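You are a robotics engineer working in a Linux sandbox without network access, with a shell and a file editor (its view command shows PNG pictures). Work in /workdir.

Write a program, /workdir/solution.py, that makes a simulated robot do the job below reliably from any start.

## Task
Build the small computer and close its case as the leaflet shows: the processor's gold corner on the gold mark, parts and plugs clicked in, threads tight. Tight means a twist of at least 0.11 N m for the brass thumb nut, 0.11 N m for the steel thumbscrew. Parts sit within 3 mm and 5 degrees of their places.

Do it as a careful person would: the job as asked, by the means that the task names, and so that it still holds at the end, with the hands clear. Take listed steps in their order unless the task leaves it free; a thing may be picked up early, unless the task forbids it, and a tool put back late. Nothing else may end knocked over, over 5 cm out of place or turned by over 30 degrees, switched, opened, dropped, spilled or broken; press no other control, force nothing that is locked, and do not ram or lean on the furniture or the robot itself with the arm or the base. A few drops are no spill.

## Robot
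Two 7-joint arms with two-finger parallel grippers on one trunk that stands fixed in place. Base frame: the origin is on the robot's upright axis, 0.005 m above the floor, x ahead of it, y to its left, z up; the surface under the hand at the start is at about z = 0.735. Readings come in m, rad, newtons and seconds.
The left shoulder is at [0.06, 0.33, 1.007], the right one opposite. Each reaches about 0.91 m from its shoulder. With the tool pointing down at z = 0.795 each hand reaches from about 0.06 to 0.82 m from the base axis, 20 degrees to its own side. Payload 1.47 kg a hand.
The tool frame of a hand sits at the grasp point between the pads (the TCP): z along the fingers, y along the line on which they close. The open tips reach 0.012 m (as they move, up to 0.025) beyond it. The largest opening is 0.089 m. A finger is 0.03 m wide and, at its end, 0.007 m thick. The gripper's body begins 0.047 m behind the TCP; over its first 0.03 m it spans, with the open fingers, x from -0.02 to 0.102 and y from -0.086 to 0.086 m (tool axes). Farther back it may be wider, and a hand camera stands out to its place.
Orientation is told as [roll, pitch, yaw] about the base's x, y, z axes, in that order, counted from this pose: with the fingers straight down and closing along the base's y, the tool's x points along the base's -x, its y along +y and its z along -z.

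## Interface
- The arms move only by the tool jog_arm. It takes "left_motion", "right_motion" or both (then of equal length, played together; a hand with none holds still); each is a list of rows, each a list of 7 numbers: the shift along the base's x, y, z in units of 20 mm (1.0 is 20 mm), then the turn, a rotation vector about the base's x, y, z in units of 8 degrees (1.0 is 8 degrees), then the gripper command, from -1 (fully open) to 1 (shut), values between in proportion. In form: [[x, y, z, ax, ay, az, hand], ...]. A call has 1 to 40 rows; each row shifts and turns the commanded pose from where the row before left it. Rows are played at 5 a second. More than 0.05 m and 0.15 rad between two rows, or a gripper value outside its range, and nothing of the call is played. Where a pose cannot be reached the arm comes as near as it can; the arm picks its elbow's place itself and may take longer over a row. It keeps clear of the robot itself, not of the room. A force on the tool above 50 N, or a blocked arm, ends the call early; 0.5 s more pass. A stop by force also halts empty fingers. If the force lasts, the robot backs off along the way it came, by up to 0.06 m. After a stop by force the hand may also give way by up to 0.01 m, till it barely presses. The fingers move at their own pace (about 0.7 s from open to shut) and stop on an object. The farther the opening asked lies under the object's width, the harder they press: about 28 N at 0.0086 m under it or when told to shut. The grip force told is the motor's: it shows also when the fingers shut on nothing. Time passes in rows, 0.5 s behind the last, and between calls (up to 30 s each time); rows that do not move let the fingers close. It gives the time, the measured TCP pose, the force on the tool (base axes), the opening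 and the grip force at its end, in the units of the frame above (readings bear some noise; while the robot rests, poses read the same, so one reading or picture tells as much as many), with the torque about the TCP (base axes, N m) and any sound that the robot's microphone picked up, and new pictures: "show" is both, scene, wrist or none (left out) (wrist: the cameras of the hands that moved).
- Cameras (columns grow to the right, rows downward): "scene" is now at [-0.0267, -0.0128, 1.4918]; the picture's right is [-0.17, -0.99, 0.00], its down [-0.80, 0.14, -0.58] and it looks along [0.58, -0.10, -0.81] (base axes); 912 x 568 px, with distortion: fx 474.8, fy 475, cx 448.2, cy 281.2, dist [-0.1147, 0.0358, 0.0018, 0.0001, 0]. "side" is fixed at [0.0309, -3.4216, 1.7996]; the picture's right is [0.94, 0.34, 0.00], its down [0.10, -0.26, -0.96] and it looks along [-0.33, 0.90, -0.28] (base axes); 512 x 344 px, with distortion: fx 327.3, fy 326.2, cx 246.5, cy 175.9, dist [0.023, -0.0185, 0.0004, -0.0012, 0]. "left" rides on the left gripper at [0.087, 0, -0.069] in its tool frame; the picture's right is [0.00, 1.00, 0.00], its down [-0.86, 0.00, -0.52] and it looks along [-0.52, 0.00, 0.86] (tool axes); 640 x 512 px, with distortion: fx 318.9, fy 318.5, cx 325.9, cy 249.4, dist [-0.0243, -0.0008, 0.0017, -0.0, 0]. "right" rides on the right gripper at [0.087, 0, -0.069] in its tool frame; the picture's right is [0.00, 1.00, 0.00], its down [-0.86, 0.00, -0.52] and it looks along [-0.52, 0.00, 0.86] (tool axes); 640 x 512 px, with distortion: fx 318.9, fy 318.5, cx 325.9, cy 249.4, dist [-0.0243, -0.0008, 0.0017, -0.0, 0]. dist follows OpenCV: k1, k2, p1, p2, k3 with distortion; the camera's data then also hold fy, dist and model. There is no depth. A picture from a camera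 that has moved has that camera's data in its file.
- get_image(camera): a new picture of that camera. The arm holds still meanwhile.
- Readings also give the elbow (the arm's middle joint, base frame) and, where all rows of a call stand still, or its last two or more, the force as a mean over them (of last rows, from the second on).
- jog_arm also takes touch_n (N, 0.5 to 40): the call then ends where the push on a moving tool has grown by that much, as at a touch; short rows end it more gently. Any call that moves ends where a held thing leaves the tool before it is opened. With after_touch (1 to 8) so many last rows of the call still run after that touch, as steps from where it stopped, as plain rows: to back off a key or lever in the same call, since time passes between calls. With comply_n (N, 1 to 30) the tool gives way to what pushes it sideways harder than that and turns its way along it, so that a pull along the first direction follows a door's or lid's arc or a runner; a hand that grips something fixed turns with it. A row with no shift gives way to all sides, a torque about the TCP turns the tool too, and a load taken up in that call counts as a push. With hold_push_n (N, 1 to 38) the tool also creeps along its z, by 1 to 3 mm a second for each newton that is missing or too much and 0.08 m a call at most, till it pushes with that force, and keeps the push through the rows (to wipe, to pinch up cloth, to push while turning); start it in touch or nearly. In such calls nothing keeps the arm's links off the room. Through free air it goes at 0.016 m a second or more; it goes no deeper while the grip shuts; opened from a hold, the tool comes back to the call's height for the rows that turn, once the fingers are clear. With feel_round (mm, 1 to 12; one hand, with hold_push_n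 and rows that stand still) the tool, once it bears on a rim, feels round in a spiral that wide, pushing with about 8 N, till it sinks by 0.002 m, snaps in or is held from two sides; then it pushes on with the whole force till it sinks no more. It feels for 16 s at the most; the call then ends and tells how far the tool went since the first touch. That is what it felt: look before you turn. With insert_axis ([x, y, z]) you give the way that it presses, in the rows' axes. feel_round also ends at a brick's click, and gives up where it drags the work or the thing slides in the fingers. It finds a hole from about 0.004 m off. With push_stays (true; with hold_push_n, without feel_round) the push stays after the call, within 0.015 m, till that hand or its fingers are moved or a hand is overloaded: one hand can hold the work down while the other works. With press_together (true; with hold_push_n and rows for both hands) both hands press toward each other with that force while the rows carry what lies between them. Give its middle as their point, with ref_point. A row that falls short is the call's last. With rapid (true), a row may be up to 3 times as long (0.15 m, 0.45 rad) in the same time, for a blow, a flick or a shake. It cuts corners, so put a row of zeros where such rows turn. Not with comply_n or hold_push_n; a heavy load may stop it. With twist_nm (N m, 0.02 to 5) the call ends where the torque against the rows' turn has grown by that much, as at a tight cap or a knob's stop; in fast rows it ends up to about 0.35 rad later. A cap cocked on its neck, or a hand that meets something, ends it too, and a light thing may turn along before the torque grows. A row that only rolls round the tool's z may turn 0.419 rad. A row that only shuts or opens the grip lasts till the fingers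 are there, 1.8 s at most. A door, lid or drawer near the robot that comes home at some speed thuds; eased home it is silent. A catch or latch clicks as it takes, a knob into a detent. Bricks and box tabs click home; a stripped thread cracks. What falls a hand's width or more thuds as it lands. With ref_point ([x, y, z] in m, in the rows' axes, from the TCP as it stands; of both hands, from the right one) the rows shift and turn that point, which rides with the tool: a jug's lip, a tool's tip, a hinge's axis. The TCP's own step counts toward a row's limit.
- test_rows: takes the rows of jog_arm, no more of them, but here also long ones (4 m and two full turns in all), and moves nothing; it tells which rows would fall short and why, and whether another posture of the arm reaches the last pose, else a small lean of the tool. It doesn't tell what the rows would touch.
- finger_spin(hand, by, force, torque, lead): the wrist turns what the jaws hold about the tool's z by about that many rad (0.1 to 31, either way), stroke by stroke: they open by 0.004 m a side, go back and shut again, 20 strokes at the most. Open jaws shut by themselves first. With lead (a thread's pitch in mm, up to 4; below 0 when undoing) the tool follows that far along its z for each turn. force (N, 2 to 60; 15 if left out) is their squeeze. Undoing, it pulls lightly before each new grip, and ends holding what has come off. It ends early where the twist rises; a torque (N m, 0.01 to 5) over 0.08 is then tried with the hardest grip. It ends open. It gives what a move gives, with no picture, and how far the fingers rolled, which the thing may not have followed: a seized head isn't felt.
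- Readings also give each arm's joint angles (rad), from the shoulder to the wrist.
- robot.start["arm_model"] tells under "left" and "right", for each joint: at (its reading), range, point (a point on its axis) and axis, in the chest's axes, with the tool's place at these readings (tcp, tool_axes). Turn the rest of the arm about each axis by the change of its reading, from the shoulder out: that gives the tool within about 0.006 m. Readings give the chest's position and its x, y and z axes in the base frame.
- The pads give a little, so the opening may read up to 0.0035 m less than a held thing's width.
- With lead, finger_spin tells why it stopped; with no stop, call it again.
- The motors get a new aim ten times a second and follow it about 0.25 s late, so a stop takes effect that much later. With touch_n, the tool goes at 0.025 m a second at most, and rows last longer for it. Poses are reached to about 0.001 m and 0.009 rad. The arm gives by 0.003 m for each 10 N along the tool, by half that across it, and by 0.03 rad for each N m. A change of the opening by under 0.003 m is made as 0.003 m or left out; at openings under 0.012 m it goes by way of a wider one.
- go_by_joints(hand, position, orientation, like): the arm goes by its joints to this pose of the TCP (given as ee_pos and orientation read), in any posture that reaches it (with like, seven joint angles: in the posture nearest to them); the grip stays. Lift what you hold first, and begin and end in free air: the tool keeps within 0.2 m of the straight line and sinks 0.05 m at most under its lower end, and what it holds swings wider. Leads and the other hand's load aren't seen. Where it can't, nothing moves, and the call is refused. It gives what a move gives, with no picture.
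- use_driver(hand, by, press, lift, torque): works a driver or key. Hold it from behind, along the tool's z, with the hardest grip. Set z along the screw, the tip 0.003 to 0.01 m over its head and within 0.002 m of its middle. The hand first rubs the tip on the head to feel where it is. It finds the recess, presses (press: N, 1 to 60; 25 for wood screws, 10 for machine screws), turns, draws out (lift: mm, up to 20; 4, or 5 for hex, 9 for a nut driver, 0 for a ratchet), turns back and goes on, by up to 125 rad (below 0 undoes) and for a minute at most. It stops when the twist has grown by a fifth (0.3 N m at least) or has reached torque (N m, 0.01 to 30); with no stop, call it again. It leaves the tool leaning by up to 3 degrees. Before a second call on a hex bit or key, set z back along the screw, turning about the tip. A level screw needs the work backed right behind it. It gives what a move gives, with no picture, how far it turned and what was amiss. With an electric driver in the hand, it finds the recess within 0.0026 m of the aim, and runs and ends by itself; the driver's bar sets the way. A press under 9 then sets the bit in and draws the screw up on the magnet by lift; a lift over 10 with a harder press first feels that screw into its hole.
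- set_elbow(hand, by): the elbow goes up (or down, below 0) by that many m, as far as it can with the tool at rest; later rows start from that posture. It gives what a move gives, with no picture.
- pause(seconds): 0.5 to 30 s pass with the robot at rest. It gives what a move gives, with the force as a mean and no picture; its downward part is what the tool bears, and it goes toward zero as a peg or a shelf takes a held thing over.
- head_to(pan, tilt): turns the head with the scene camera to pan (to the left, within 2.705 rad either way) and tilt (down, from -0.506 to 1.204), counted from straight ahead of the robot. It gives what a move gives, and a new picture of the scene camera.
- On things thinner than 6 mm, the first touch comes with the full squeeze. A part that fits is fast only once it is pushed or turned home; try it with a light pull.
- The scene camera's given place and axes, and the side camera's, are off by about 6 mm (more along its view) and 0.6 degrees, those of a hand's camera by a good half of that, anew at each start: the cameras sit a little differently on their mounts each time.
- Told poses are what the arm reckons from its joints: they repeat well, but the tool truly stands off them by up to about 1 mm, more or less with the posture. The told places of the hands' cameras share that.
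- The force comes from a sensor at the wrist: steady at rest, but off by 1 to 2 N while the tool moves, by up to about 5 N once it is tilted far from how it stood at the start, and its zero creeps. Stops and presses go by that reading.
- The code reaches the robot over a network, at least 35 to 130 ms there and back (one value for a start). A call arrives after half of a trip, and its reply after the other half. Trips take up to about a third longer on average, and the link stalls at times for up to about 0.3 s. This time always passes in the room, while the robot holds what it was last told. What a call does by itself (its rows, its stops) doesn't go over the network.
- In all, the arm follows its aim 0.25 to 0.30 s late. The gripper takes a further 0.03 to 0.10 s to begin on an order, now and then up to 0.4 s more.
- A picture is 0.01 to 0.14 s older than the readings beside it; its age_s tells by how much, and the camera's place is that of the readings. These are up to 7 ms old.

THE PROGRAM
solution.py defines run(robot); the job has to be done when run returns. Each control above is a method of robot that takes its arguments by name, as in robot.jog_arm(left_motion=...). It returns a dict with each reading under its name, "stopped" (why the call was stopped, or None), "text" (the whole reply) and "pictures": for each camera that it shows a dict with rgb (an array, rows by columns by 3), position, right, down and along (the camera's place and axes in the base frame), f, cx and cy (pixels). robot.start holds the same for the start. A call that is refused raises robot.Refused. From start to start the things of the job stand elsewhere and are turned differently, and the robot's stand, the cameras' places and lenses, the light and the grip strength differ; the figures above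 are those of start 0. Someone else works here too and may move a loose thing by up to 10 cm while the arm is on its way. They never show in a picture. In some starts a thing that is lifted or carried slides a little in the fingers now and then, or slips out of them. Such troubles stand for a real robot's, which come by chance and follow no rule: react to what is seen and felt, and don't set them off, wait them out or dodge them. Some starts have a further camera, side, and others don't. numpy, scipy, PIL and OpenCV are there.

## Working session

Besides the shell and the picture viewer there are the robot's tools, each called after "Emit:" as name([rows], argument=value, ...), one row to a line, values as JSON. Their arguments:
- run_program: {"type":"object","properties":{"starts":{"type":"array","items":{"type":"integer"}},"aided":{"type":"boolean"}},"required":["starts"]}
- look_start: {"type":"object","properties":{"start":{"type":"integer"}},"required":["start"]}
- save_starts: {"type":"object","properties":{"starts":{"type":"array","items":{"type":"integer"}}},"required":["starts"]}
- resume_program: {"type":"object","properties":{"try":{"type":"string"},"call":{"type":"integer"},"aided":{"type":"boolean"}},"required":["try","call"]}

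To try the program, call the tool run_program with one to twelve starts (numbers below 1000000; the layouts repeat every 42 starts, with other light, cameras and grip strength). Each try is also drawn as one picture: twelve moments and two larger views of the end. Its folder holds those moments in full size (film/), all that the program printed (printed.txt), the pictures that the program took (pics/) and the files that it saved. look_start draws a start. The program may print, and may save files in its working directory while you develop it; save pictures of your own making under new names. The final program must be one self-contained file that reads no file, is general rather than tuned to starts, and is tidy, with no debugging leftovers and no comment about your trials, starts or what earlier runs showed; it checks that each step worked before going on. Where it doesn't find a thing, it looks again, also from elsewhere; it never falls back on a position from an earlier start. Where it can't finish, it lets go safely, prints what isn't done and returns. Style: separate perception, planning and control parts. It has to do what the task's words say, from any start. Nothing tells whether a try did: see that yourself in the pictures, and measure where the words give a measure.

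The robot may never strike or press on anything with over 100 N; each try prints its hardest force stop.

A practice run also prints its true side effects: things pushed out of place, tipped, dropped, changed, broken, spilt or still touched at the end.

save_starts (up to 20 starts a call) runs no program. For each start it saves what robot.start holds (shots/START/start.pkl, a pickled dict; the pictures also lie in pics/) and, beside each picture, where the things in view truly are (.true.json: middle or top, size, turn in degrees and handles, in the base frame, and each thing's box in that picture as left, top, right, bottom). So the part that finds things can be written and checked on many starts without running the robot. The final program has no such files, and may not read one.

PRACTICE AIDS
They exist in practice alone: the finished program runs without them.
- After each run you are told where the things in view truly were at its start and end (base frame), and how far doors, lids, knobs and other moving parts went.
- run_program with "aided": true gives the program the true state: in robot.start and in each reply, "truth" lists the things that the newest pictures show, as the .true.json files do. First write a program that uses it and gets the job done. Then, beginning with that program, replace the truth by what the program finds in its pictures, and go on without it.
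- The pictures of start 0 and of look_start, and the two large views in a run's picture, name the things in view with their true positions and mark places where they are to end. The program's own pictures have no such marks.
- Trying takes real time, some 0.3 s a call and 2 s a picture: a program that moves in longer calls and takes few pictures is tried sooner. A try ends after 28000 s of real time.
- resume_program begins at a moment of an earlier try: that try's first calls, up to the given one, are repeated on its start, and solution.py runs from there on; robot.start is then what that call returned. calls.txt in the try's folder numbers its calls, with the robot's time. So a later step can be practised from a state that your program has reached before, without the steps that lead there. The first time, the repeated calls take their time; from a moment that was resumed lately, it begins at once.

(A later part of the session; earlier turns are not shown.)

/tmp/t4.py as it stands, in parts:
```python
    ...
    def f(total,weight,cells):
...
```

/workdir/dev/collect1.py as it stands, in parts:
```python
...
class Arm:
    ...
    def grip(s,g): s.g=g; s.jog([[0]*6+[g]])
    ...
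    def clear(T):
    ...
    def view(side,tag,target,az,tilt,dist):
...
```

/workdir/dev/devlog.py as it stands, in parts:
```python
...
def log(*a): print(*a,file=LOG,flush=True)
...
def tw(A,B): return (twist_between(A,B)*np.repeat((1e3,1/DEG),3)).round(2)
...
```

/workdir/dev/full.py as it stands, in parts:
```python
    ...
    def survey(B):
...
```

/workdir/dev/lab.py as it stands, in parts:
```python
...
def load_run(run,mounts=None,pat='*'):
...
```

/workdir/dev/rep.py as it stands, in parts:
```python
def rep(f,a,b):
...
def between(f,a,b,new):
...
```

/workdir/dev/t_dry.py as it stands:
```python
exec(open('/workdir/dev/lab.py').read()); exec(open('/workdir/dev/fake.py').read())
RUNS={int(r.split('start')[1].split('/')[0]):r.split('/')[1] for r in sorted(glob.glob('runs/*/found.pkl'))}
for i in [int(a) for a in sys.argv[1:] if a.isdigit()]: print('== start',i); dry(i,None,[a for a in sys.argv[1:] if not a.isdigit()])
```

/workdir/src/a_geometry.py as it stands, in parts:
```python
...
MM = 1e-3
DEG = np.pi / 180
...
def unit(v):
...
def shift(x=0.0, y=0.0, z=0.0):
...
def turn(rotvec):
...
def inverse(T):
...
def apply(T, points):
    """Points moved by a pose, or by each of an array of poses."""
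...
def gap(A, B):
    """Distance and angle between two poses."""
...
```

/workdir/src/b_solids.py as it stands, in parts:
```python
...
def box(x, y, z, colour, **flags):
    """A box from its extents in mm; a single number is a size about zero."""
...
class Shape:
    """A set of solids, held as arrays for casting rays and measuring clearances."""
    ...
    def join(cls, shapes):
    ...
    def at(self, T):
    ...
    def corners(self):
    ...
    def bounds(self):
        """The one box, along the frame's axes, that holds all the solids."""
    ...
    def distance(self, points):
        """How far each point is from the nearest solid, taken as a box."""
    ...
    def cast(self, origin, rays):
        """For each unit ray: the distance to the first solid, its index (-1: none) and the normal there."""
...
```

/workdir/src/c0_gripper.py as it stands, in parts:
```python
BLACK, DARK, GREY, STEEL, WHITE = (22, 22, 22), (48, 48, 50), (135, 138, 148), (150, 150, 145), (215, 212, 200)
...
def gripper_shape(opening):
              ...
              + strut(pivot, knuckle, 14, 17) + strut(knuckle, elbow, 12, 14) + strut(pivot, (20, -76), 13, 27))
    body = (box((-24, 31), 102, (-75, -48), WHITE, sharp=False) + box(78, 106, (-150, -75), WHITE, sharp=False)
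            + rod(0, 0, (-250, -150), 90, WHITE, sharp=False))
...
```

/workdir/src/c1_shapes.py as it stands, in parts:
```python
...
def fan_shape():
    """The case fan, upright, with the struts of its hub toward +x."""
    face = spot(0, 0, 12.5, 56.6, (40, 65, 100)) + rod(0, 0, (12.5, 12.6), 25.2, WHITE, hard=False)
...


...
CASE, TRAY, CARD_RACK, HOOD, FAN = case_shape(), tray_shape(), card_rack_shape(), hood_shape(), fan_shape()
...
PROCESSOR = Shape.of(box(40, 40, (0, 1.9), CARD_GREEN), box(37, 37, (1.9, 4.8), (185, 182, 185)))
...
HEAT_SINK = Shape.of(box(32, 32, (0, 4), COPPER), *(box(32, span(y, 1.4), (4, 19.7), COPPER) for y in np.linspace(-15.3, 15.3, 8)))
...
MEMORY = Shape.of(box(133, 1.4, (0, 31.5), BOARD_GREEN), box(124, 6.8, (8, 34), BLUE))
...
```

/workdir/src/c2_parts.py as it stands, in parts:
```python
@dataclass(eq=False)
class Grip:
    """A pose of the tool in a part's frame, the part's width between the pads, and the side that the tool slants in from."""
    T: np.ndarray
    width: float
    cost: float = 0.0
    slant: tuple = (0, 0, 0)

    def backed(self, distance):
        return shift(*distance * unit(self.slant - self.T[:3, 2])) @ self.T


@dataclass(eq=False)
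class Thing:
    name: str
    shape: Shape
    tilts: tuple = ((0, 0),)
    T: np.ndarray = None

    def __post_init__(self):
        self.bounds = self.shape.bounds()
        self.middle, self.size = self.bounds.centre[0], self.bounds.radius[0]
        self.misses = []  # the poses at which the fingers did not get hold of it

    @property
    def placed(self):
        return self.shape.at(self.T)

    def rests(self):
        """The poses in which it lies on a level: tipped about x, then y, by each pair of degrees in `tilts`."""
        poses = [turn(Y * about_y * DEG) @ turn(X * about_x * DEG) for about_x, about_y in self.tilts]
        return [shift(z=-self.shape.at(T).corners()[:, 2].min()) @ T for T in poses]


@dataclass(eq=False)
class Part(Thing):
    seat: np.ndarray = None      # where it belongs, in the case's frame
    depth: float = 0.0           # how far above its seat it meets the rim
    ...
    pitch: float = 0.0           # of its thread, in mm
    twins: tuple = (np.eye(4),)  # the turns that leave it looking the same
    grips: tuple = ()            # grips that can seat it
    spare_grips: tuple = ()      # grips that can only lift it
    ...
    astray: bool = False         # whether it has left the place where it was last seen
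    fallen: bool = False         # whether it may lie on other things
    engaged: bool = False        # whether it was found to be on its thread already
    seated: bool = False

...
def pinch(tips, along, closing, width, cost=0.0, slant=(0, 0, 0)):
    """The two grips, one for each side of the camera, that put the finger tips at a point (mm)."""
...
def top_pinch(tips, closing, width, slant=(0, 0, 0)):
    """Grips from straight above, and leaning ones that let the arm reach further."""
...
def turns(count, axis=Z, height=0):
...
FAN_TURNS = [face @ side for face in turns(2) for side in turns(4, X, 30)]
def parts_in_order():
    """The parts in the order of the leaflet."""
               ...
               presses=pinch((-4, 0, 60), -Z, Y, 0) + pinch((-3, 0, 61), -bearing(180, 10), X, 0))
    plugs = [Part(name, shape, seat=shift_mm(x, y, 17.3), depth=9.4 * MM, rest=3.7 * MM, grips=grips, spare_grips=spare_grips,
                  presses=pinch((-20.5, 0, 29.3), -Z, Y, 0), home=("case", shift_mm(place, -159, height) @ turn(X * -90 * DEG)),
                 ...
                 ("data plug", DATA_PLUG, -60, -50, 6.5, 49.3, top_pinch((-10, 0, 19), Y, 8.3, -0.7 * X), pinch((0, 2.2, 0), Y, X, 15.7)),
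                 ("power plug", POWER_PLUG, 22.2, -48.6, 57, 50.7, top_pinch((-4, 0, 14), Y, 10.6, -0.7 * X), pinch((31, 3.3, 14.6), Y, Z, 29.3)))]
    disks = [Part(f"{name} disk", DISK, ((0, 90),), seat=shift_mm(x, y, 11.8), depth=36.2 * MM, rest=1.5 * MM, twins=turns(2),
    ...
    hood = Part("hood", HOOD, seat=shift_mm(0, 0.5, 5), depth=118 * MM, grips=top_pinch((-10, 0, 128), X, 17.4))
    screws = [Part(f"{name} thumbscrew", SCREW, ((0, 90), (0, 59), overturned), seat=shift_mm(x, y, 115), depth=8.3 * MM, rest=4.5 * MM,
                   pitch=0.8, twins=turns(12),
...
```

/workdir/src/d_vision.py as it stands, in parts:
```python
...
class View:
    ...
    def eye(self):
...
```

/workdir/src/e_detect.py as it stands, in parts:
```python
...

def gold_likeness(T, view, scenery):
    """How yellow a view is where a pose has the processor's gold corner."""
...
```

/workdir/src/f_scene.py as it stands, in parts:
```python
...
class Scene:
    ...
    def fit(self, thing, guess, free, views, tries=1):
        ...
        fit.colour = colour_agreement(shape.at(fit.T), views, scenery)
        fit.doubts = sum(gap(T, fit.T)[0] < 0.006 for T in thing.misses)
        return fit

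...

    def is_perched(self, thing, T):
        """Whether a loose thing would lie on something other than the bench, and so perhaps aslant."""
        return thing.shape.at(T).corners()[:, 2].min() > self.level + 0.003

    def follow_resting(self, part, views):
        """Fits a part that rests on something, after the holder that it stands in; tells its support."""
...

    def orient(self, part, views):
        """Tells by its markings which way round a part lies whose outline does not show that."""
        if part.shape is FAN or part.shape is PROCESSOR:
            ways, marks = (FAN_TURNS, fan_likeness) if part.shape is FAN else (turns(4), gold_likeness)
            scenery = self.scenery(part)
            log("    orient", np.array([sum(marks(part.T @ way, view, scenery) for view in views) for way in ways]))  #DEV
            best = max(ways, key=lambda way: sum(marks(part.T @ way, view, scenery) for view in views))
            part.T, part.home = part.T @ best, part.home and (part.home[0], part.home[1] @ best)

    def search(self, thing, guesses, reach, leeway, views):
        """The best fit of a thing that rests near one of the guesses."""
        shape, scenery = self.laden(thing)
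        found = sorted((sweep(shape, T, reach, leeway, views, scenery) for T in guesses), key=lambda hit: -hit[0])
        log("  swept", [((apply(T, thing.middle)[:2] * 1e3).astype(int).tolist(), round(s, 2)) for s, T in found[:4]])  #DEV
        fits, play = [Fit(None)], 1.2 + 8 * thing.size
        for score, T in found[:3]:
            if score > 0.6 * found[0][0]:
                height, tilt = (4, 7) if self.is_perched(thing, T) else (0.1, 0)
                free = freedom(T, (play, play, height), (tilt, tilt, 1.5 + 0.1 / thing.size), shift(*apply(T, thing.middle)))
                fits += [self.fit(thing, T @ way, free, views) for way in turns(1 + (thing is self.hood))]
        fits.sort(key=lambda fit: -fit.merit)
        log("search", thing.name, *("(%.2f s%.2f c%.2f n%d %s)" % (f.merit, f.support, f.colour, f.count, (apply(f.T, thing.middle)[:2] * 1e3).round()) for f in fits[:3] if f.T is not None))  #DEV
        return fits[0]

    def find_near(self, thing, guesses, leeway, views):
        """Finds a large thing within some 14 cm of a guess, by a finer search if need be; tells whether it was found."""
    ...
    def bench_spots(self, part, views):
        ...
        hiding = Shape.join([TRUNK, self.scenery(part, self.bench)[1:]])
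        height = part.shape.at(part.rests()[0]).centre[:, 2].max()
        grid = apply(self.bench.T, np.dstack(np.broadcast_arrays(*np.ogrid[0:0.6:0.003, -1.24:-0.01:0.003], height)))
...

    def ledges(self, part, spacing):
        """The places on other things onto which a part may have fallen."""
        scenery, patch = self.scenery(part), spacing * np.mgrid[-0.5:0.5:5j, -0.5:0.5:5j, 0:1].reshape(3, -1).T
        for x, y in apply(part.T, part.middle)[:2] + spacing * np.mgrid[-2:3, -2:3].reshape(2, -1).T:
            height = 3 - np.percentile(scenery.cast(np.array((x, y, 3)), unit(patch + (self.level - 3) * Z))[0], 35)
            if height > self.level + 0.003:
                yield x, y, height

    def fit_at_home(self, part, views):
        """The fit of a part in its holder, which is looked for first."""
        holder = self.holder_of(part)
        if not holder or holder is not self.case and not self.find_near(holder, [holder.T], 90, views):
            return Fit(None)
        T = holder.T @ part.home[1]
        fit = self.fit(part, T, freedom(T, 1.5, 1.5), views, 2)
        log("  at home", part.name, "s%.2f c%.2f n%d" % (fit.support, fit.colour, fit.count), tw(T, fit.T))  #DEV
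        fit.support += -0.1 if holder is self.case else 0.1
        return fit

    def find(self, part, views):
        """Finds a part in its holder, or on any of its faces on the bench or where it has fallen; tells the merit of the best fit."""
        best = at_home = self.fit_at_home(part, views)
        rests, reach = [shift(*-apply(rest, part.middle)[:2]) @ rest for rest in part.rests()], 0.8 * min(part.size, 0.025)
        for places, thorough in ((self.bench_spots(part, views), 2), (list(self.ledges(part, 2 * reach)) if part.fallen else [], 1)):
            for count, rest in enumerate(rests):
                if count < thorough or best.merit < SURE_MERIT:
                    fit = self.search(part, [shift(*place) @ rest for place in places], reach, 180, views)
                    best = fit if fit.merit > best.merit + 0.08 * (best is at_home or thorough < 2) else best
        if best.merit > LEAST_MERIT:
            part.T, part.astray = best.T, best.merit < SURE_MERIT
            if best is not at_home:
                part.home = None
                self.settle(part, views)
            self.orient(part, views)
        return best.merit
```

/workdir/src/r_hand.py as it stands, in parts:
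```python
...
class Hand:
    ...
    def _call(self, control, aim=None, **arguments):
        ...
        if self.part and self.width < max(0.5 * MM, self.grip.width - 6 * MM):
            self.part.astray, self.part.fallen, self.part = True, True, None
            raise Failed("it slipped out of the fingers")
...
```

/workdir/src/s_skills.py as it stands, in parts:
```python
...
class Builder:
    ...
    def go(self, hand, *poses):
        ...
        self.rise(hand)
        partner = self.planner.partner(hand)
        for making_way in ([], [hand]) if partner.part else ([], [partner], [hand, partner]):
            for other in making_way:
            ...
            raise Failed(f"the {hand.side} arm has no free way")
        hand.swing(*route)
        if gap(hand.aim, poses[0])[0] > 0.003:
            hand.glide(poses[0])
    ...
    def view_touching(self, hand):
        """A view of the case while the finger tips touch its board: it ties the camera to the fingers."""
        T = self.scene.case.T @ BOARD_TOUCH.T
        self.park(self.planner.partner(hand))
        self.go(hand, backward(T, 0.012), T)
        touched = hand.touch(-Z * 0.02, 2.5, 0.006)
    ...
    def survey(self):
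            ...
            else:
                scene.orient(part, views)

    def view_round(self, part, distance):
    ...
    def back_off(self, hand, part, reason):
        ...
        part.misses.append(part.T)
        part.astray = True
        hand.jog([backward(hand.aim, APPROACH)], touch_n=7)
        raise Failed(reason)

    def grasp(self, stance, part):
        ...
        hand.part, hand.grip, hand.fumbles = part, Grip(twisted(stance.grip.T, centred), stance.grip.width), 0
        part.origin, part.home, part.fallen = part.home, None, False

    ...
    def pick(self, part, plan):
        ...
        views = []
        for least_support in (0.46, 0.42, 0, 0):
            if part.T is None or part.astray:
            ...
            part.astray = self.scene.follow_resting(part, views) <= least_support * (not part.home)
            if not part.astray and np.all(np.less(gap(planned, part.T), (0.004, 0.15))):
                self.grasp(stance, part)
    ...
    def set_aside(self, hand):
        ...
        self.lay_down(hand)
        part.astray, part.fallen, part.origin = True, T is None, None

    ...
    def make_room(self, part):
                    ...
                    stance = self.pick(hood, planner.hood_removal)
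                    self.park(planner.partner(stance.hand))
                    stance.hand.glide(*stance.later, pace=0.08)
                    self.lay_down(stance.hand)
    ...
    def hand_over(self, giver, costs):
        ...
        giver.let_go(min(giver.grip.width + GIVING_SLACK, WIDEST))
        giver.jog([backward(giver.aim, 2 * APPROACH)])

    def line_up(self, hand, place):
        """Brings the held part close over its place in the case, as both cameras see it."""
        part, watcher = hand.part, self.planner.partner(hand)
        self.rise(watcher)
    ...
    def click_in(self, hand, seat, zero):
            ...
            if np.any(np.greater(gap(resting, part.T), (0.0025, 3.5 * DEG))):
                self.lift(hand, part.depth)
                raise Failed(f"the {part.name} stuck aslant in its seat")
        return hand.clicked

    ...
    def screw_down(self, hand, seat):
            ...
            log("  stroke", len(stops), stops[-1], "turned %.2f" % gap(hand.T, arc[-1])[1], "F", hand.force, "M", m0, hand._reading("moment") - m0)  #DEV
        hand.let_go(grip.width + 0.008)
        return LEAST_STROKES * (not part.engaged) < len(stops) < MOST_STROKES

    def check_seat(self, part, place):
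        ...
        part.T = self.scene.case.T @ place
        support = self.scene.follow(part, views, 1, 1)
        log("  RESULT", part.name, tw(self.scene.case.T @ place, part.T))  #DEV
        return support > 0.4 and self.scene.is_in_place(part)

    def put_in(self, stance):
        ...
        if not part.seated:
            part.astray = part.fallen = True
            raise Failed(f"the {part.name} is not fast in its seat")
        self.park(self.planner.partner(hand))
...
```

View /tmp/m.png

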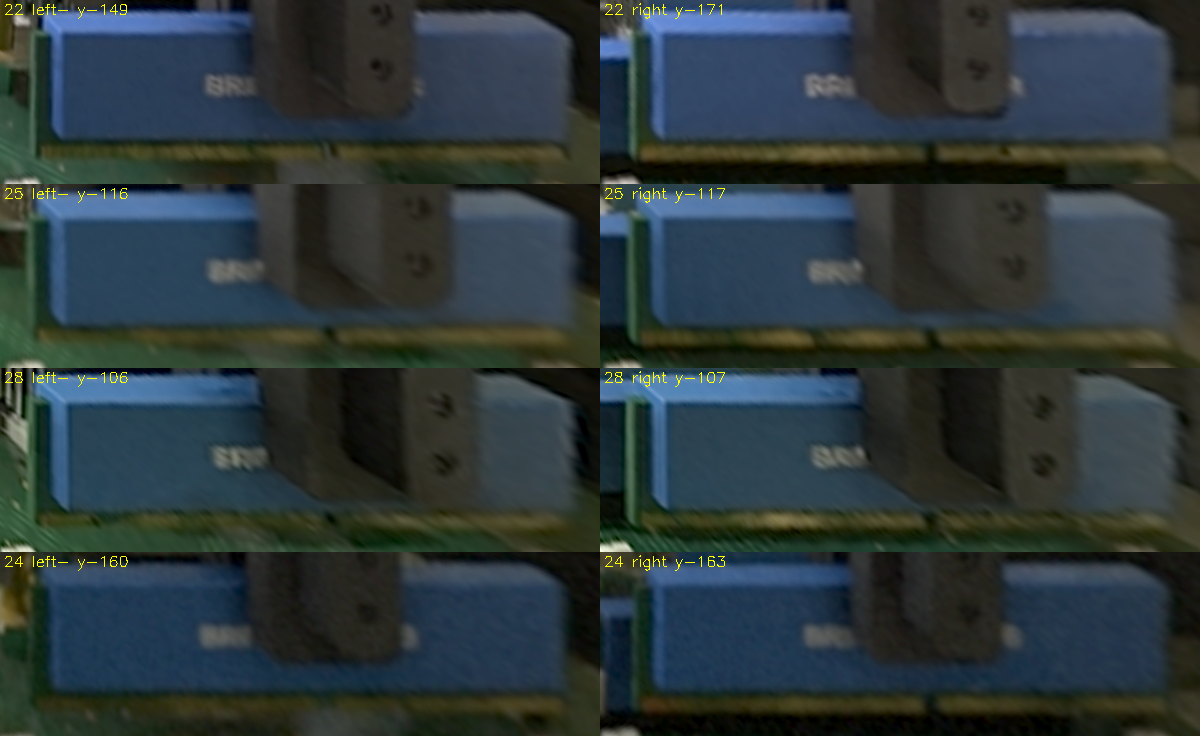

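```bash
cd /workdir && grep -h "orient" runs/018_start2[2-7]/log.txt | sed 's/  */ /g' | head -14; grep "search heat sink" runs/018_start{27,31,22}/log.txt | awk -F: '{if(c[$1]++<2)print}' | cut -c1-100; sed -n 66,76p src/b_solids.py; sed -n 130,146p src/b_solids.py; cat dev/devlog.py dev/fake.py dev/dry.sh
```

```text
 orient [ 0.31 0.3 0.28 0.3 -0.17 -0.16 -0.16 -0.18]
 orient [3156.43 225.87 224.02 292.61]
 orient [ 2.82 2.71 2.84 2.95 -2.35 -2.31 -2.23 -2.25]
 orient [2903.26 206.85 230.36 230.27]
REFUSED left go_by_joints [-0.18 0.14 0.57 2.1 2.89 -0.95 -1.36] {'hand': array('left', dtype='<U4'), 'position': array([0.67, 0.27, 0.95]), 'orientation': array([ 0.62, 0.82, -2.86]), 'like': array([-0.14, 0.18, 0.24, 2.1 , 1.8 , 0.3 , -1.58])} [-0.183, 0.14, 0.569, 2.103, 2.89, -0.949, -1.356] [-0.326, -0.393, 0.03, 1.958, 0.012, 1.576, -0.3]
REFUSED right go_by_joints [-0.44 -0.47 0.45 1.7 0.43 -0.88 -0.75] {'hand': array('right', dtype='<U5'), 'position': array([ 0.16, -0.28, 1. ]), 'orientation': array([-0. , 0.4 , 3.14]), 'like': array([ 0.95, -1.07, 0.13, 2.71, 2.9 , -1.28, -2.07])} [0.0, -0.44, -0.021, 1.995, -0.009, 1.587, -0.021] [-0.44, -0.468, 0.45, 1.703, 0.429, -0.876, -0.754]
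 orient [ 5.1 4.93 5.1 5.3 -4.07 -3.99 -3.98 -4.05]
 orient [2628.24 0. 0. 0. ]
REFUSED left go_by_joints [-1.54 -0.51 1.27 2.44 -2.54 -0.96 -0.66] {'hand': array('left', dtype='<U4'), 'position': array([0.57, 0.23, 1.05]), 'orientation': array([-1. , 0.03, 1.66]), 'like': array([-0.62, -0.35, 0.66, 2.44, -1.26, -0.05, -0.06])} [-1.541, -0.51, 1.272, 2.435, -2.541, -0.965, -0.66] [-0.337, -0.391, 0.037, 1.957, 0.017, 1.576, -0.307]
REFUSED left go_by_joints [-1.24 -0.62 1.08 2.28 -1.71 -0.42 0.58] {'hand': array('left', dtype='<U4'), 'position': array([0.43, 0.2 , 0.9 ]), 'orientation': array([-0. , 0. , -2.93]), 'like': array([ 0.3 , -0.17, 0.05, 2.44, 0.01, 0.87, 0.55])} [-1.236, -0.625, 1.08, 2.276, -1.714, -0.422, 0.585] [-0.337, -0.391, 0.037, 1.958, 0.017, 1.576, -0.307]
REFUSED left go_by_joints [-1.8 -1.08 1.48 1.99 -2.05 -1.45 2.71] {'hand': array('left', dtype='<U4'), 'position': array([0.51, 0.08, 0.86]), 'orientation': array([-0. , 0. , -2.93]), 'like': array([ 0.34, 0.28, 0.17, 2.03, -0.07, 0.84, 0.76])} [-1.796, -1.082, 1.482, 1.986, -2.054, -1.452, 2.712] [-0.335, -0.393, 0.035, 1.958, 0.017, 1.576, -0.307]
REFUSED left go_by_joints [-1.32 -0.76 0.81 1.59 -1.11 -0.59 2.48] {'hand': array('left', dtype='<U4'), 'position': array([0.55, 0.24, 1.56]), 'orientation': array([ 1.93, 0.64, -1.23]), 'like': array([-0.72, -0.46, 0.55, 1.69, -0.74, -0.03, 1.89])} [-1.316, -0.759, 0.81, 1.59, -1.107, -0.593, 2.475] [-0.335, -0.393, 0.035, 1.958, 0.017, 1.576, -0.307]
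REFUSED left go_by_joints [-0.47 -0.57 -0.1 2.45 -1.36 -0.22 0.92] {'hand': array('left', dtype='<U4'), 'position': array([0.52, 0.45, 1.02]), 'orientation': array([-0. , 0.4 , 3.14]), 'like': array([-0.1 , -0.26, -0.18, 2.3 , 0.1 , 0.71, -0.35])} [-0.475, -0.574, -0.101, 2.449, -1.365, -0.22, 0.918] [-0.332, -0.396, 0.035, 1.963, 0.01, 1.571, -0.297]
REFUSED left go_by_joints [ 0.46 -0.26 -0.46 2.11 2.13 -0.62 -0.34] {'hand': array('left', dtype='<U4'), 'position': array([0.7 , 0.24, 1.22]), 'orientation': array([ 1.25, -0.45, -1.69]), 'like': array([ 0.57, 0.01, -0.32, 1.85, 1.42, 0.01, 0.61])} [0.463, -0.262, -0.463, 2.107, 2.131, -0.616, -0.342] [-0.199, -0.396, -0.065, 1.962, -0.026, 1.573, -0.26]
runs/018_start27/log.txt:search heat sink (0.26 s0.25 c0.73 n997 [277. 215.])
runs/018_start27/log.txt:search heat sink (0.43 s0.41 c0.74 n465 [277. 216.]) (0.09 s0.16 c0.27 n417
runs/018_start31/log.txt:search heat sink (0.62 s0.58 c0.77 n973 [362. 215.])
runs/018_start31/log.txt:search heat sink (0.66 s0.61 c0.78 n421 [361. 216.])
runs/018_start22/log.txt:search heat sink (0.67 s0.59 c0.84 n1131 [542. 182.])
runs/018_start22/log.txt:search heat sink (0.53 s0.47 c0.85 n524 [543. 182.]) (0.09 s0.17 c0.23 n232
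    def bounds(self):
        """The one box, along the frame's axes, that holds all the solids."""
        corners = self.corners() / MM
        return Shape.of(box(*zip(corners.min(0), corners.max(0)), self.colour[0], sharp=False))

    def distance(self, points):
        """How far each point is from the nearest solid, taken as a box."""
        beyond = np.array([np.abs(points @ axis - np.sum(self.centre.T * axis, 0)) - half for axis, half in zip(self.R.T, self.half.T)])
        return (np.sqrt(np.sum(np.maximum(beyond, 0) ** 2, 0)) + np.minimum(beyond.max(0), 0)).min(-1)

    def cast(self, origin, rays):
    def clearance(self, other, enough=0.03):
        """A lower bound of the distance to another shape (below 0: they overlap), by separating axes."""
        offset = np.einsum("bji,abj->abi", other.R, self.centre[:, None] - other.centre)
        rough = np.linalg.norm(np.maximum(np.abs(offset) - other.half, 0), axis=2) - self.radius[:, None]
        a, b = np.nonzero((rough < enough) & self.hard[:, None] & other.hard)
        if not len(a):
            return enough
        A, B = self.R[a].transpose(0, 2, 1), other.R[b].transpose(0, 2, 1)
        axes = np.concatenate([A, B, unit(np.cross(A[:, :, None], B[:, None]).reshape(-1, 9, 3) + 1e-7)], 1)

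        def extent(R, half, is_round):
            parts = np.abs(axes @ R) * half[:, None]
            return np.where(is_round[:, None], np.hypot(parts[..., 0], parts[..., 1]), parts[..., :2].sum(2)) + parts[..., 2]

        apart = np.abs(np.einsum("nki,ni->nk", axes, self.centre[a] - other.centre[b])) \
            - extent(self.R[a], self.half[a], self.round[a]) - extent(other.R[b], other.half[b], other.round[b])
        return min(enough, apart.max(1).min())
import pickle, time, traceback, os
cv2.setNumThreads(1)
LOG=open('log.txt','w')
np.set_printoptions(precision=2,suppress=True,linewidth=200,legacy='1.25')
def log(*a): print(*a,file=LOG,flush=True)
NCALL=[0]; TAG=['survey']
PLAIN=('time','stopped','text','pictures','short','truth','chest position','chest axes','head pan, tilt')
def pp(T): return np.r_[T[:3,3]*1e3,Rotation.from_matrix(T[:3,:3]).as_euler('xyz',degrees=True)].round(1)
def tw(A,B): return (twist_between(A,B)*np.repeat((1e3,1/DEG),3)).round(2)
def log_call(hand,control,aim,arguments,reply):
    NCALL[0]+=1
    extra={k:v for k,v in reply.items() if k not in PLAIN and not k.startswith(('left_','right_','stopped','stops so')) and 'joints allow' not in k}
    opts={k:v for k,v in arguments.items() if k not in('hand','position','orientation','like','insert_axis') and 'motion' not in k}
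    if 'like' in arguments and np.abs(hand.joints-arguments['like']).max()>0.12: extra['UNLIKE']=(hand.joints-arguments['like']).round(2).tolist()
    log('      #%d t=%.1f'%(NCALL[0],reply['time']),hand.side[0].upper(),control[:3],opts or '','p',(hand.T[:3,3]*1e3).round(1),'err',None if aim is None else ((hand.T-aim)[:3,3]*1e3).round(1),'F',hand.force.round(1),'w %.1f'%(hand.width*1e3),(reply['stopped'] or '').replace('the force on the tool changed by as much as was asked','TOUCH').split('; the commanded')[0],extra or '')
def save_view(v,hand):
    NCALL[0]+=1; v.n=NCALL[0]
    pickle.dump(dict(touch=None,rgb=v.rgb,told=v.told,K=v.K,dist=v.dist,tool=hand.T,width=hand.width,side=hand.side,q=hand.joints,tag=TAG[0],blinds=[getattr(v.blinds,n) for n in Shape.FIELDS]),open('v_%03d_%s_%s.pkl'%(NCALL[0],hand.side,TAG[0]),'wb'))
def note_fit(scene,part,fit,views):
    if views: pickle.dump(dict(part=part.name,guess=part.T,T=fit.T,views=[(v.n,v.T) for v in views],things=[t.T for t in scene.things]),open('f_%03d_%s%s.pkl'%(NCALL[0],TAG[0],'' if isinstance(part,Part) else '_holder'),'wb'))
class Fake:
    """kinematic stand-in"""
    class Refused(Exception): pass
    def __init__(s,i):
        s.start=pickle.load(open(f'/workdir/shots/{i}/start.pkl' if i<12 else f'/workdir/known/{i}_start.pkl','rb')); s.d=dict(s.start,stopped=None); s.d.pop('arm_model'); s.d['pictures']=pickle.load(open('/workdir/shots/0/start.pkl','rb'))['pictures']; s.H={k:Hand(s,k,s.d) for k in('left','right')}
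    def go_by_joints(s,hand,position,orientation,like): s.d.update({hand+'_ee_pos':position,hand+'_orientation':orientation,hand+'_joint angles':like}); s.d['time']+=2.5; s.d['stopped']=None; return dict(s.d)
    def jog_arm(s,**k):
        far={}
        for side,h in s.H.items():
            T=h.T
            for r in k.get(side+'_motion',[]):
                T=pose((turn(np.array(r[3:6])*8*DEG)@T)[:3,:3],T[:3,3]+np.array(r[:3])*.02); s.d[side+'_width']=max((1-r[6])*WIDEST/2,s.w.get(side,0)); s.d['time']+=.2
            if side+'_motion' in k:
                Q=h.kinematics.postures(T)
                while not len(Q): T=stepped(T,0.2*step_between(T,h.T)); Q=h.kinematics.postures(T); far['out of reach']=1
                q=Q[np.abs(Q-h.joints).max(1).argmin()]
                s.go_by_joints(side,T[:3,3],Rotation.from_matrix((T@TOOL_DOWN)[:3,:3]).as_euler('xyz'),q); s.d['time']-=2
        s.last=str(k.keys()); return dict(s.d,stopped='twist' if 'twist_nm' in k else None,**far)
    last=''; w={}
    def finger_spin(s,**k): return dict(s.d,stopped='torque asked')
    def get_image(s,camera): return s.d
def dry(i,run,only=()):
    global save_view,ATTEMPTS
    save_view=lambda *a:None; ATTEMPTS=3
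    R=Fake(i); B=Builder(R); S=B.scene; F=pickle.load(open(f'/workdir/known/{i}.pkl','rb'))[1]
    def fc(v): S.case.T=F[0]; S.bench.T=F[1]; S.leaflet.T=F[0]@shift(.18,.33); return True
    def ff(v):
        log('views',len(v))
        for t,T in zip(S.things,F): t.T=T
        return True
    S.find_case=fc; S.calibrate=lambda *v:True; S.orient=lambda *a:None; S.find_fixtures=ff; S.find=lambda p,v:setattr(p,'astray',False) or 1; S.follow=lambda *a,**k:True; S.anchor=lambda v:[np.eye(4)]*len(v)
    g=B.grasp
    def grasp(st,p,*a): R.w[st.hand.side]=st.grip.width; return g(st,p,*a)
    B.grasp=grasp; S.settle=lambda *a:None; sd=B.screw_down; B.screw_down=lambda *a:sd(*a) or True; ph=B.press_home; B.press_home=lambda p:ph(p) or B.planner.pressing(p) is not None
    def pr(h,*a): h.clicked=True; return 0
    B.press=pr; ld=B.lay_down
    def lay(h):
        p=h.part; ld(h); m=apply(p.T,p.middle); r=min((flat_pose(0,0,S.level,a*DEG)@r for r in p.rests() for a in range(0,360,5)),key=lambda T:min(gap(T@w,p.T)[1] for w in p.twins)); p.T=shift(*(m-apply(r,p.middle))[:2])@r
    B.lay_down=lay
    B.survey()
    for p in S.parts:
        t=time.time(); log('PART',p.name)
        try:
            if not only or any(o in p.name for o in only): persist(B.install,p)
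        except Exception as e: log('GAVEUP',p.name,e if isinstance(e,Failed) else traceback.format_exc())
        for h in B.hands: h.part=None
        p.T=S.case.T@p.seat; p.seated=True; p.home=('case',p.seat); log('  cpu %.1f'%(time.time()-t))
    log('calls',NCALL[0],'time',R.d['time']); return B
def state(i,upto=None):
    """builder with the scene of start i, parts before `upto` seated, hands parked"""
    global save_view
    save_view=lambda *a:None
    R=Fake(i); B=Builder(R); S=B.scene
    for t,T in zip(S.things,pickle.load(open(f'/workdir/known/{i}.pkl','rb'))[1]): t.T=T
    for h in B.hands: h.swing(B.planner.parked[h])
    for p in S.parts:
        if upto is None or upto in p.name: return B,S,B.planner,p
        p.T=S.case.T@p.seat; p.seated=True; p.home=('case',p.seat)
#!/bin/bash
cd /workdir; export OMP_NUM_THREADS=1 OPENBLAS_NUM_THREADS=1
python3 dev/t_dry.py "$@" 2>&1 | tee /tmp/dry_$1.out | grep -vE "^      #|over seat|down\?|clicked|pressed|started|centre by|RESULT|watch $|FELT|top at|cpu" | sed 's/\[[^]]*\]//g' | tr -d '\n' | sed 's/PART/\n/g; s/== /\n==/g; s/  */ /g' | grep -E "==|pick|FAILED|GAVEUP" | cut -c1-${W:-400}
```

```bash
cd /workdir && python3 - <<'E'
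exec(open('/workdir/dev/rep.py').read())
# gripper body
rep('src/c0_gripper.py','box((-24, 31), 102, (-75, -48), WHITE, sharp=False) + box(78, 106, (-150, -75), WHITE, sharp=False)','box((-24, 31), 102, (-77, -48), WHITE, sharp=False) + box(98, 106, (-150, -77), WHITE, sharp=False)')
# things: rests and leanings
between('src/c2_parts.py','@dataclass(eq=False)\nclass Thing:','@dataclass(eq=False)\nclass Part','''@dataclass(eq=False)
class Thing:
    name: str
    shape: Shape
    tilts: tuple = ((0, 0),)     # for each face that it can lie on: the degrees by which it is tipped about x, then y
    twins: tuple = (np.eye(4),)  # the turns that leave it looking the same
    T: np.ndarray = None

    def __post_init__(self):
        self.bounds = self.shape.bounds()
        self.middle, self.size = self.bounds.centre[0], self.bounds.radius[0]
        self.rests = [self.tipped(*tilt) for tilt in self.tilts]
        self.misses = []  # the poses at which the fingers did not get hold of it

    @property
    def placed(self):
        return self.shape.at(self.T)

    def tipped(self, about_x, about_y):
        """The pose in which it touches a level, with its middle over the origin."""
        T = turn(Y * about_y * DEG) @ turn(X * about_x * DEG) @ shift(*-self.middle)
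        return shift(z=-self.shape.at(T).corners()[:, 2].min()) @ T

    def slant(self, T, poses):
        """By how much a pose is tipped against the nearest of some others."""
        return np.arccos(min(1, np.max(np.array(poses)[:, 2, :3] @ np.array(self.twins)[:, :3, :3] @ T[2, :3])))

    def leanings(self):
        """A spread of the poses that it can take only by leaning on something."""
        poses = list(self.rests)
        for T in itertools.starmap(self.tipped, itertools.product(range(0, 180, 10), range(0, 360, 10))):
            if self.slant(T, poses) > 26 * DEG:
                poses.append(T)
        return poses[len(self.rests):]


''')
rep('src/c2_parts.py','''    twins: tuple = (np.eye(4),)  # the turns that leave it looking the same
    grips: tuple = () ''','''    grips: tuple = () ''')
rep('src/c2_parts.py','''    fallen: bool = False         # whether it may lie on other things
''','''    fall: np.ndarray = None      # where it was lost, if it may lie on other things there
''')
rep('src/c2_parts.py','depth=8.3 * MM, rest=4.5 * MM','depth=8.3 * MM, rest=3.9 * MM')
rep('src/c2_parts.py','plugs = [Part(name, shape, seat','plugs = [Part(name, shape, on_sides, seat')
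rep('src/c2_parts.py','top_pinch((-4, 0, 14), Y, 10.6, -0.7 * X)','pinch((-9, 0, 31), -Z, Y, 6.8, 0, -0.7 * X)')
# markings
s=open('src/e_detect.py').read()
s=s[:s.index('def gold_likeness')]+'''def surface_colours(shape, T, places, view, scenery):
    """The logarithms of the colours at some places (mm) on a shape, weighted by nearness; zeros unless the view shows them all."""
    points = apply(T, np.array(places) * MM)
    depth, pixels = np.linalg.norm(points - view.eye, axis=1), view.project(points)
    free = Shape.join([shape.at(T), scenery, view.blinds]).cast(view.eye, unit(points - view.eye))[0] > depth - 0.002
    return np.log(view.sample(pixels[None])[0] + 15) / depth.mean() if np.all(free & view.shows(pixels)) else 0 * points


def gold_likeness(T, view, scenery):
    """How much yellower than the rest of the processor's lid a view is where a pose has its gold corner."""
    red, green, blue = surface_colours(PROCESSOR, T, [(-16, 16, 4.8), (-13, 16, 4.8), (-16, 13, 4.8), (0, 15, 4.8)], view, scenery).T
    yellow = (red + green) / 2 - blue
    return max(0, yellow[:3].mean() - yellow[3] - 0.4)


def notch_likeness(T, view, scenery):
    """How much darker than on the other side a view shows a memory module's contacts where a pose has their notch."""
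    red = surface_colours(MEMORY, T, [(x, 0, 2.2) for x in (6.5, 7.7, 8.9, -6.5, -7.7, -8.9)], view, scenery)[:, 0]
    return red[3:].min() - red[:3].min()


def fin_likeness(T, view, scenery):
    """How many more of the heat sink's edges than by chance a view shows where a pose has them."""
    fit = fit_shape(HEAT_SINK, T, freedom(T, 0.5, 0.5), [view], scenery, 3, 0)
    return fit.count * (fit.support - 0.28)


MARKINGS = {FAN: (FAN_TURNS, fan_likeness), PROCESSOR: (turns(4), gold_likeness), MEMORY: (turns(2), notch_likeness),
            HEAT_SINK: ([face @ side for face in turns(2, X, 9.85) for side in turns(4)[:2]], fin_likeness)}
'''
open('src/e_detect.py','w').write(s)
between('src/f_scene.py','    def orient(self','    def find_near(','''    def orient(self, part, views):
        """Tells by its markings which way round a part lies whose outline does not show that."""
        if part.shape in MARKINGS:
            (ways, marks), scenery = MARKINGS[part.shape], self.scenery(part)
            views = clearest_views(views, part.placed, scenery, 12 if part.shape is FAN else 4)
            log("    orient", part.name, np.array([sum(marks(part.T @ way, view, scenery) for view in views) for way in ways]))  #DEV
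            best = max(ways, key=lambda way: sum(marks(part.T @ way, view, scenery) for view in views))
            part.T, part.home = part.T @ best, part.home and (part.home[0], part.home[1] @ best)

    def search(self, thing, guesses, reach, leeway, views):
        """The best fit of a thing that rests near one of the guesses."""
        shape, scenery = self.laden(thing)
        found = sorted((sweep(shape, T, reach, leeway, views, scenery) for T in guesses), key=lambda hit: -hit[0])
        log("  swept", [((apply(T, thing.middle)[:2] * 1e3).astype(int).tolist(), round(s, 2)) for s, T in found[:4]])  #DEV
        fits, play = [Fit(None)], 1.2 + 8 * thing.size
        for score, T in found[:3 + len(found) // 12]:
            if score > 0.6 * found[0][0]:
                height, tilt = (4, 7) if self.is_perched(thing, T) else (0.1, 0)
                free = freedom(T, (play, play, height), (tilt, tilt, 1.5 + 0.1 / thing.size), shift(*apply(T, thing.middle)))
                fits += [self.fit(thing, T @ way, free, views) for way in turns(1 + (thing is self.hood))]
        fits.sort(key=lambda fit: -fit.merit)
        log("search", thing.name, *("(%.2f s%.2f c%.2f n%d %s)" % (f.merit, f.support, f.colour, f.count, (apply(f.T, thing.middle) * 1e3).round()) for f in fits[:3] if f.T is not None))  #DEV
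        return fits[0]

''')
between('src/f_scene.py','    def is_perched(','    def follow_resting(','''    def is_perched(self, thing, T):
        """Whether a loose thing would lie on or lean against something other than the bench."""
        return thing.shape.at(T).corners()[:, 2].min() > self.level + 0.003 or thing.slant(T, thing.rests) > 10 * DEG

''')
rep('src/f_scene.py','''        fit.doubts = sum(gap(T, fit.T)[0] < 0.006 for T in thing.misses)
''','''        fit.doubts = sum(gap(T, fit.T)[0] < 0.006 for T in thing.misses) + 5 * (scenery.distance(apply(fit.T, thing.middle)) < -MM)
''')
rep('src/f_scene.py','part.rests()[0]','part.rests[0]')
s=open('src/f_scene.py').read()
s=s[:s.index('    def ledges(')]+'''    def ledges(self, part, spacing):
        """The places on other things onto which a part may have fallen."""
        scenery, patch = self.scenery(part), spacing * np.mgrid[-0.5:0.5:5j, -0.5:0.5:5j, 0:1].reshape(3, -1).T
        steps = spacing * np.mgrid[-6:7, -6:7].reshape(2, -1).T
        for x, y in [] if part.fall is None else part.fall[:2] + steps[np.hypot(*steps.T) < 0.125]:
            height = 3 - np.percentile(scenery.cast(np.array((x, y, 3)), unit(patch + (self.level - 3) * Z))[0], 35)
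            if height > self.level + 0.003:
                yield x, y, height

    def fit_at_home(self, part, views):
        """The fit of a part in its holder, which is looked for first."""
        holder = self.holder_of(part)
        if not holder or holder is not self.case and not self.find_near(holder, [holder.T], 90, views):
            return Fit(None)
        T = holder.T @ part.home[1]
        fit = self.fit(part, T, freedom(T, 1.5, 1.5), views, 2)
        log("  at home", part.name, "s%.2f c%.2f n%d" % (fit.support, fit.colour, fit.count), tw(T, fit.T))  #DEV
        fit.support += -0.1 if holder is self.case else 0.1
        return fit

    def find(self, part, views):
        """Finds a part in its holder, lying on the bench or where it fell, or leaning; tells the merit of the best fit."""
        def weigh(places, poses, handicap):
            fit = self.search(part, [shift(*place) @ T for place in places for T in poses], reach, 180, views)
            ranked.append((fit.merit - handicap, fit))
            ranked.sort(key=lambda entry: -entry[0])

        at_home, reach = self.fit_at_home(part, views), 0.8 * min(part.size, 0.025)
        ranked = [(at_home.merit + 0.08, at_home)]
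        for places, thorough, handicap in ((self.bench_spots(part, views), 2, 0), (list(self.ledges(part, 2 * reach)), 1, 0.05)):
            for count, rest in enumerate(part.rests):
                if count < thorough or ranked[0][0] < SURE_MERIT + 0.08:
                    weigh(places, [rest], handicap)
        for _, fit in ranked[:3]:
            if fit.merit > 0.6 * LEAST_MERIT and ranked[0][0] < SURE_MERIT:
                weigh([(*apply(fit.T, part.middle)[:2], part.shape.at(fit.T).corners()[:, 2].min())], part.leanings(), 0.05)
        best = ranked[0][1]
        if best.merit > LEAST_MERIT:
            part.T, part.astray = best.T, best.merit < SURE_MERIT
            if best is not at_home:
                part.home = None
                self.settle(part, views)
            if best is not at_home or part.shape is not MEMORY:
                self.orient(part, views)
        return best.merit
'''
open('src/f_scene.py','w').write(s)
rep('src/s_skills.py','''            else:
                scene.orient(part, views)''','''            elif part.shape is PROCESSOR:
                scene.orient(part, views)''')
rep('src/r_hand.py','self.part.astray, self.part.fallen, self.part = True, True, None','self.part.astray, self.part.fall, self.part = True, self.T[:3, 3], None')
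rep('src/s_skills.py','part.origin, part.home, part.fallen = part.home, None, False','part.origin, part.home, part.fall = part.home, None, None')
rep('src/s_skills.py','part.astray, part.fallen, part.origin = True, T is None, None','part.astray, part.fall, part.origin = True, part.T[:3, 3] if T is None else None, None')
rep('src/s_skills.py','            part.astray = part.fallen = True\n','            part.astray, part.fall = True, part.T[:3, 3]\n')
# go: always park the empty partner
between('src/s_skills.py','        partner = self.planner.partner(hand)\n        for making_way','        hand.swing(*route)\n        if gap(hand.aim, poses','''        if not self.planner.partner(hand).part:
            self.park(self.planner.partner(hand))
        route = self.planner.route(hand, poses)
        if not route:
            self.park(hand)
            route = self.planner.route(hand, poses)
        if not route:
            self.planner.failures.append((hand, poses[:2][-1]))
            raise Failed(f"the {hand.side} arm has no free way")
''')
rep('src/s_skills.py','''        T = self.scene.case.T @ BOARD_TOUCH.T
        self.park(self.planner.partner(hand))
''','''        T = self.scene.case.T @ BOARD_TOUCH.T
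''')
rep('src/s_skills.py','''                    self.park(planner.partner(stance.hand))
''','')
# pick
rep('src/s_skills.py','for least_support in (0.46, 0.42, 0, 0):','for least_support, leeway in ((0.46, 0.004), (0.42, 0.004), (0, 0.006), (0, 0.012)):')
rep('src/s_skills.py','gap(planned, part.T), (0.004, 0.15)','gap(planned, part.T), (leeway, 0.15)')
rep('src/s_skills.py','''                part.astray = True
                raise Failed(f"the fingers have no room''','''                part.astray = True
                part.misses.append(part.T)
                raise Failed(f"the fingers have no room''')
# late snap
rep('src/s_skills.py','''                self.lift(hand, part.depth)
                raise Failed(f"the {part.name} stuck aslant in its seat")
''','''                hand.touch(Z * part.depth, 5, 0.01)
                hand.ease()
                if not hand.clicked:
                    raise Failed(f"the {part.name} stuck aslant in its seat")
''')
# hand-over: look at the markings from the new grip
rep('src/s_skills.py','''        giver.jog([backward(giver.aim, 2 * APPROACH)])
''','''        giver.jog([backward(giver.aim, 2 * APPROACH)])
        if part.shape is PROCESSOR:
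            self.scene.orient(part, [self.look(taker)])
            taker.grip = Grip(inverse(part.T) @ taker.T, taker.grip.width)
''')
rep('src/s_skills.py','''        support = self.scene.follow(part, views, 1, 1)
''','''        support = self.scene.follow(part, views, 1, 1)
        if part.shape is PROCESSOR:
            self.scene.orient(part, views)
''')
# pull check
rep('src/s_skills.py','''        hand.let_go(grip.width + 0.008)
        return LEAST''','''            if len(stops) == LEAST_STROKES:
                hand.grip = Grip(inverse(shift(z=(start - seat)[2, 3]) @ axis) @ hand.T, grip.width)
                if not hand.touch(Z * 0.008, 4, 0.01):
                    raise Failed(f"the {part.name} did not take its thread")
                hand.jog([arc[0]], pace=0.03)
        hand.let_go(grip.width + 0.008)
        return LEAST''')
rep('dev/fake.py','p.rests()','p.rests')
E
grep -n "fallen\|rests()" src/*; cat dev/rep.py; cat dev/t_survey.py | head -30; cat dev/full.py
```

```text
src/f_scene.py:222:        """The places on other things onto which a part may have fallen."""
def rep(f,a,b):
    f='/workdir/'+f; s=open(f).read(); assert s.count(a)==1,(f,a,s.count(a)); open(f,'w').write(s.replace(a,b))
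def between(f,a,b,new):
    f='/workdir/'+f; s=open(f).read(); assert s.count(a)==1,(f,a,s.count(a)); i=s.index(a); j=s.index(b,i+1) if b else len(s); open(f,'w').write(s[:i]+new+s[j:])
# redo the loose-part search of saved surveys and update known/
exec(open('/workdir/dev/lab.py').read())
cv2.setNumThreads(1); log=lambda *a:None
RUNS={int(r.split('start')[1]):os.path.basename(r) for r in sorted(glob.glob('runs/00[68]_*')+glob.glob('runs/01[678]_*/found.pkl') and glob.glob('runs/00[68]_*')+[os.path.dirname(f) for f in glob.glob('runs/01[6789]_*/found.pkl')])}
for i in map(int,sys.argv[1:]):
    M,F=pickle.load(open(f'known/{i}.pkl','rb')); V=load_run(RUNS[i],M,'*survey')+load_run(RUNS[i],M,'*cal'); S=Scene(parts_in_order()); K={}; t0=time.time()
    for t,T in zip(S.things,F):
        if isinstance(t,Part) and not t.home and t is not S.hood: K[t]=T
        else: t.T=T
    o='%2d'%i
    for p in sorted(K,key=lambda p:-np.prod(p.bounds.half)):
        m=S.find_loose(p,V); o+=' %s %.2f'%(p.name[-4:],m)
        if p.T is not None and not any(T is not None and q.shape is p.shape and np.linalg.norm(apply(T,p.middle)-apply(p.T,p.middle))<.004 for q,T in K.items()): o+=' NEW%s'%(apply(p.T,p.middle)*1e3).round()
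    print(o,round(time.time()-t0)); pickle.dump((M,[t.T for t in S.things]),open(f'known/{i}.pkl','wb'))
def _wrap():
    N=int(os.getcwd().split('start')[-1]); sv,ins=Builder.survey,Builder.install
    def survey(B):
        sv(B); M={h.side:h.mount for h in B.hands}; F=[t.T for t in B.scene.things]
        pickle.dump((M,B.scene.case.T),open('cal.pkl','wb')); pickle.dump(F,open('found.pkl','wb'))
        pickle.dump((M,F),open('known.pkl','wb')); pickle.dump({k:v for k,v in B.hands[0].robot.start.items() if k!='pictures'},open('known_start.pkl','wb'))
    def install(B,part):
        TAG[0]=part.name.replace(' ','-'); log('PART',part.name,'cpu %.0f'%time.process_time()); return ins(B,part)
    Builder.survey,Builder.install=survey,install
_wrap()
```

```bash
cd /workdir && cat > dev/t_survey.py <<'E'
# redo the loose-part search of saved surveys and update known/
exec(open('/workdir/dev/lab.py').read())
cv2.setNumThreads(1); O=[]; log=print if os.environ.get('V') else lambda *a:O.append(a[2]) if 'orient' in str(a[0]) and a[1]!='case fan' else None
RUNS={int(r.split('start')[1]):os.path.basename(r) for r in sorted({os.path.dirname(f) for f in glob.glob('runs/*/v_03*survey.pkl')+glob.glob('runs/00[68]_*/v_*')})}
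for i in map(int,sys.argv[1:]):
    M,F=pickle.load(open(f'known/{i}.pkl','rb')); V=load_run(RUNS[i],M,'*survey')+load_run(RUNS[i],M,'*cal'); S=Scene(parts_in_order()); K={}; t0=time.time(); O.clear()
    for t,T in zip(S.things,F):
        if isinstance(t,Part) and not t.home and t is not S.hood: K[t]=T
        else: t.T=T
    o='%2d'%i
    for p in sorted(K,key=lambda p:-np.prod(p.bounds.half)):
        m=S.find(p,V); o+=' %s %.2f'%(p.name[-4:],m)
        if p.T is not None and not any(T is not None and q.shape is p.shape and np.linalg.norm(apply(T,p.middle)-apply(p.T,p.middle))<.004 and p.slant(T,[p.T])<.3 for q,T in K.items()): o+=' NEW%s up%s'%((apply(p.T,p.middle)*1e3).round(),p.T[2,:3])
    S.orient(S.parts[0],V)
    print(o,*[a.round().astype(int) for a in O],round(time.time()-t0),flush=True); pickle.dump((M,[t.T for t in S.things]),open(f'known/{i}.pkl','wb'))
E
cp -r known /tmp/known_bak; export OMP_NUM_THREADS=1 OPENBLAS_NUM_THREADS=1; (python3 dev/t_survey.py 22 23 24 25 26 > /tmp/o1 2>&1 &) ; python3 dev/t_survey.py 27 28 29 30 31 > /tmp/o2 2>&1; sleep 20; cat /tmp/o1 /tmp/o2
```

```text
22 oler 0.59  fan 0.52 sink 0.67  nut 0.65  nut 0.63 crew 0.59 crew 0.55 [317   4 105  82] [24  0  0  0] 28
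23 oler 0.15  fan 0.80 sink 0.56  nut 0.85  nut 0.59 crew 0.79 crew 0.35 [311  56  91  98] [7 0 0 0] 33
24 oler 0.66  fan 0.83 sink 0.70  nut 0.83  nut 0.68 NEW[270.  71. 740.] up[-0.98  0.    0.21] crew 0.66 crew 0.47 [367  25 130  87] [8 0 0 0] 30
25 oler 0.54  fan 0.56 sink 0.59  nut 0.73  nut 0.66 crew 0.69 crew 0.55 [281  10  85  54] [6 0 0 0] 37
26 oler 0.63  fan 0.62 sink 0.52  nut 0.66  nut 0.71 NEW[ 339. -129.  758.] up[-0.72  0.29  0.63] crew 0.64 crew 0.61 [203  45  69  70] [7 0 0 0] 27
27 oler 0.43  fan 0.58 sink 0.43 NEW[277. 216. 748.] up[-0. -0.  1.]  nut 0.73  nut 0.73 crew 0.58 crew 0.53 [ 56  58 156   3] [8 0 0 0] 33
28 oler 0.60  fan 0.74 sink 0.68  nut 0.86  nut 0.81 crew 0.68 crew 0.58 [403  50 127 100] [5 0 0 0] 29
29 oler 0.62  fan 0.77 sink 0.78  nut 0.85  nut 0.79 crew 0.70 crew 0.61 [420  21 121  93] [6 0 0 0] 24
30 oler 0.63  fan 0.87 sink 0.53  nut 0.58  nut 0.52 crew 0.44 crew 0.42 [65 10 24 32] [7 0 0 0] 33
31 oler 0.54  fan 0.75 sink 0.66 NEW[361. 216. 756.] up[ 0. -0.  1.]  nut 0.81  nut 0.71 crew 0.54 crew 0.46 [130  62 289  29] [8 0 0 0] 25
```

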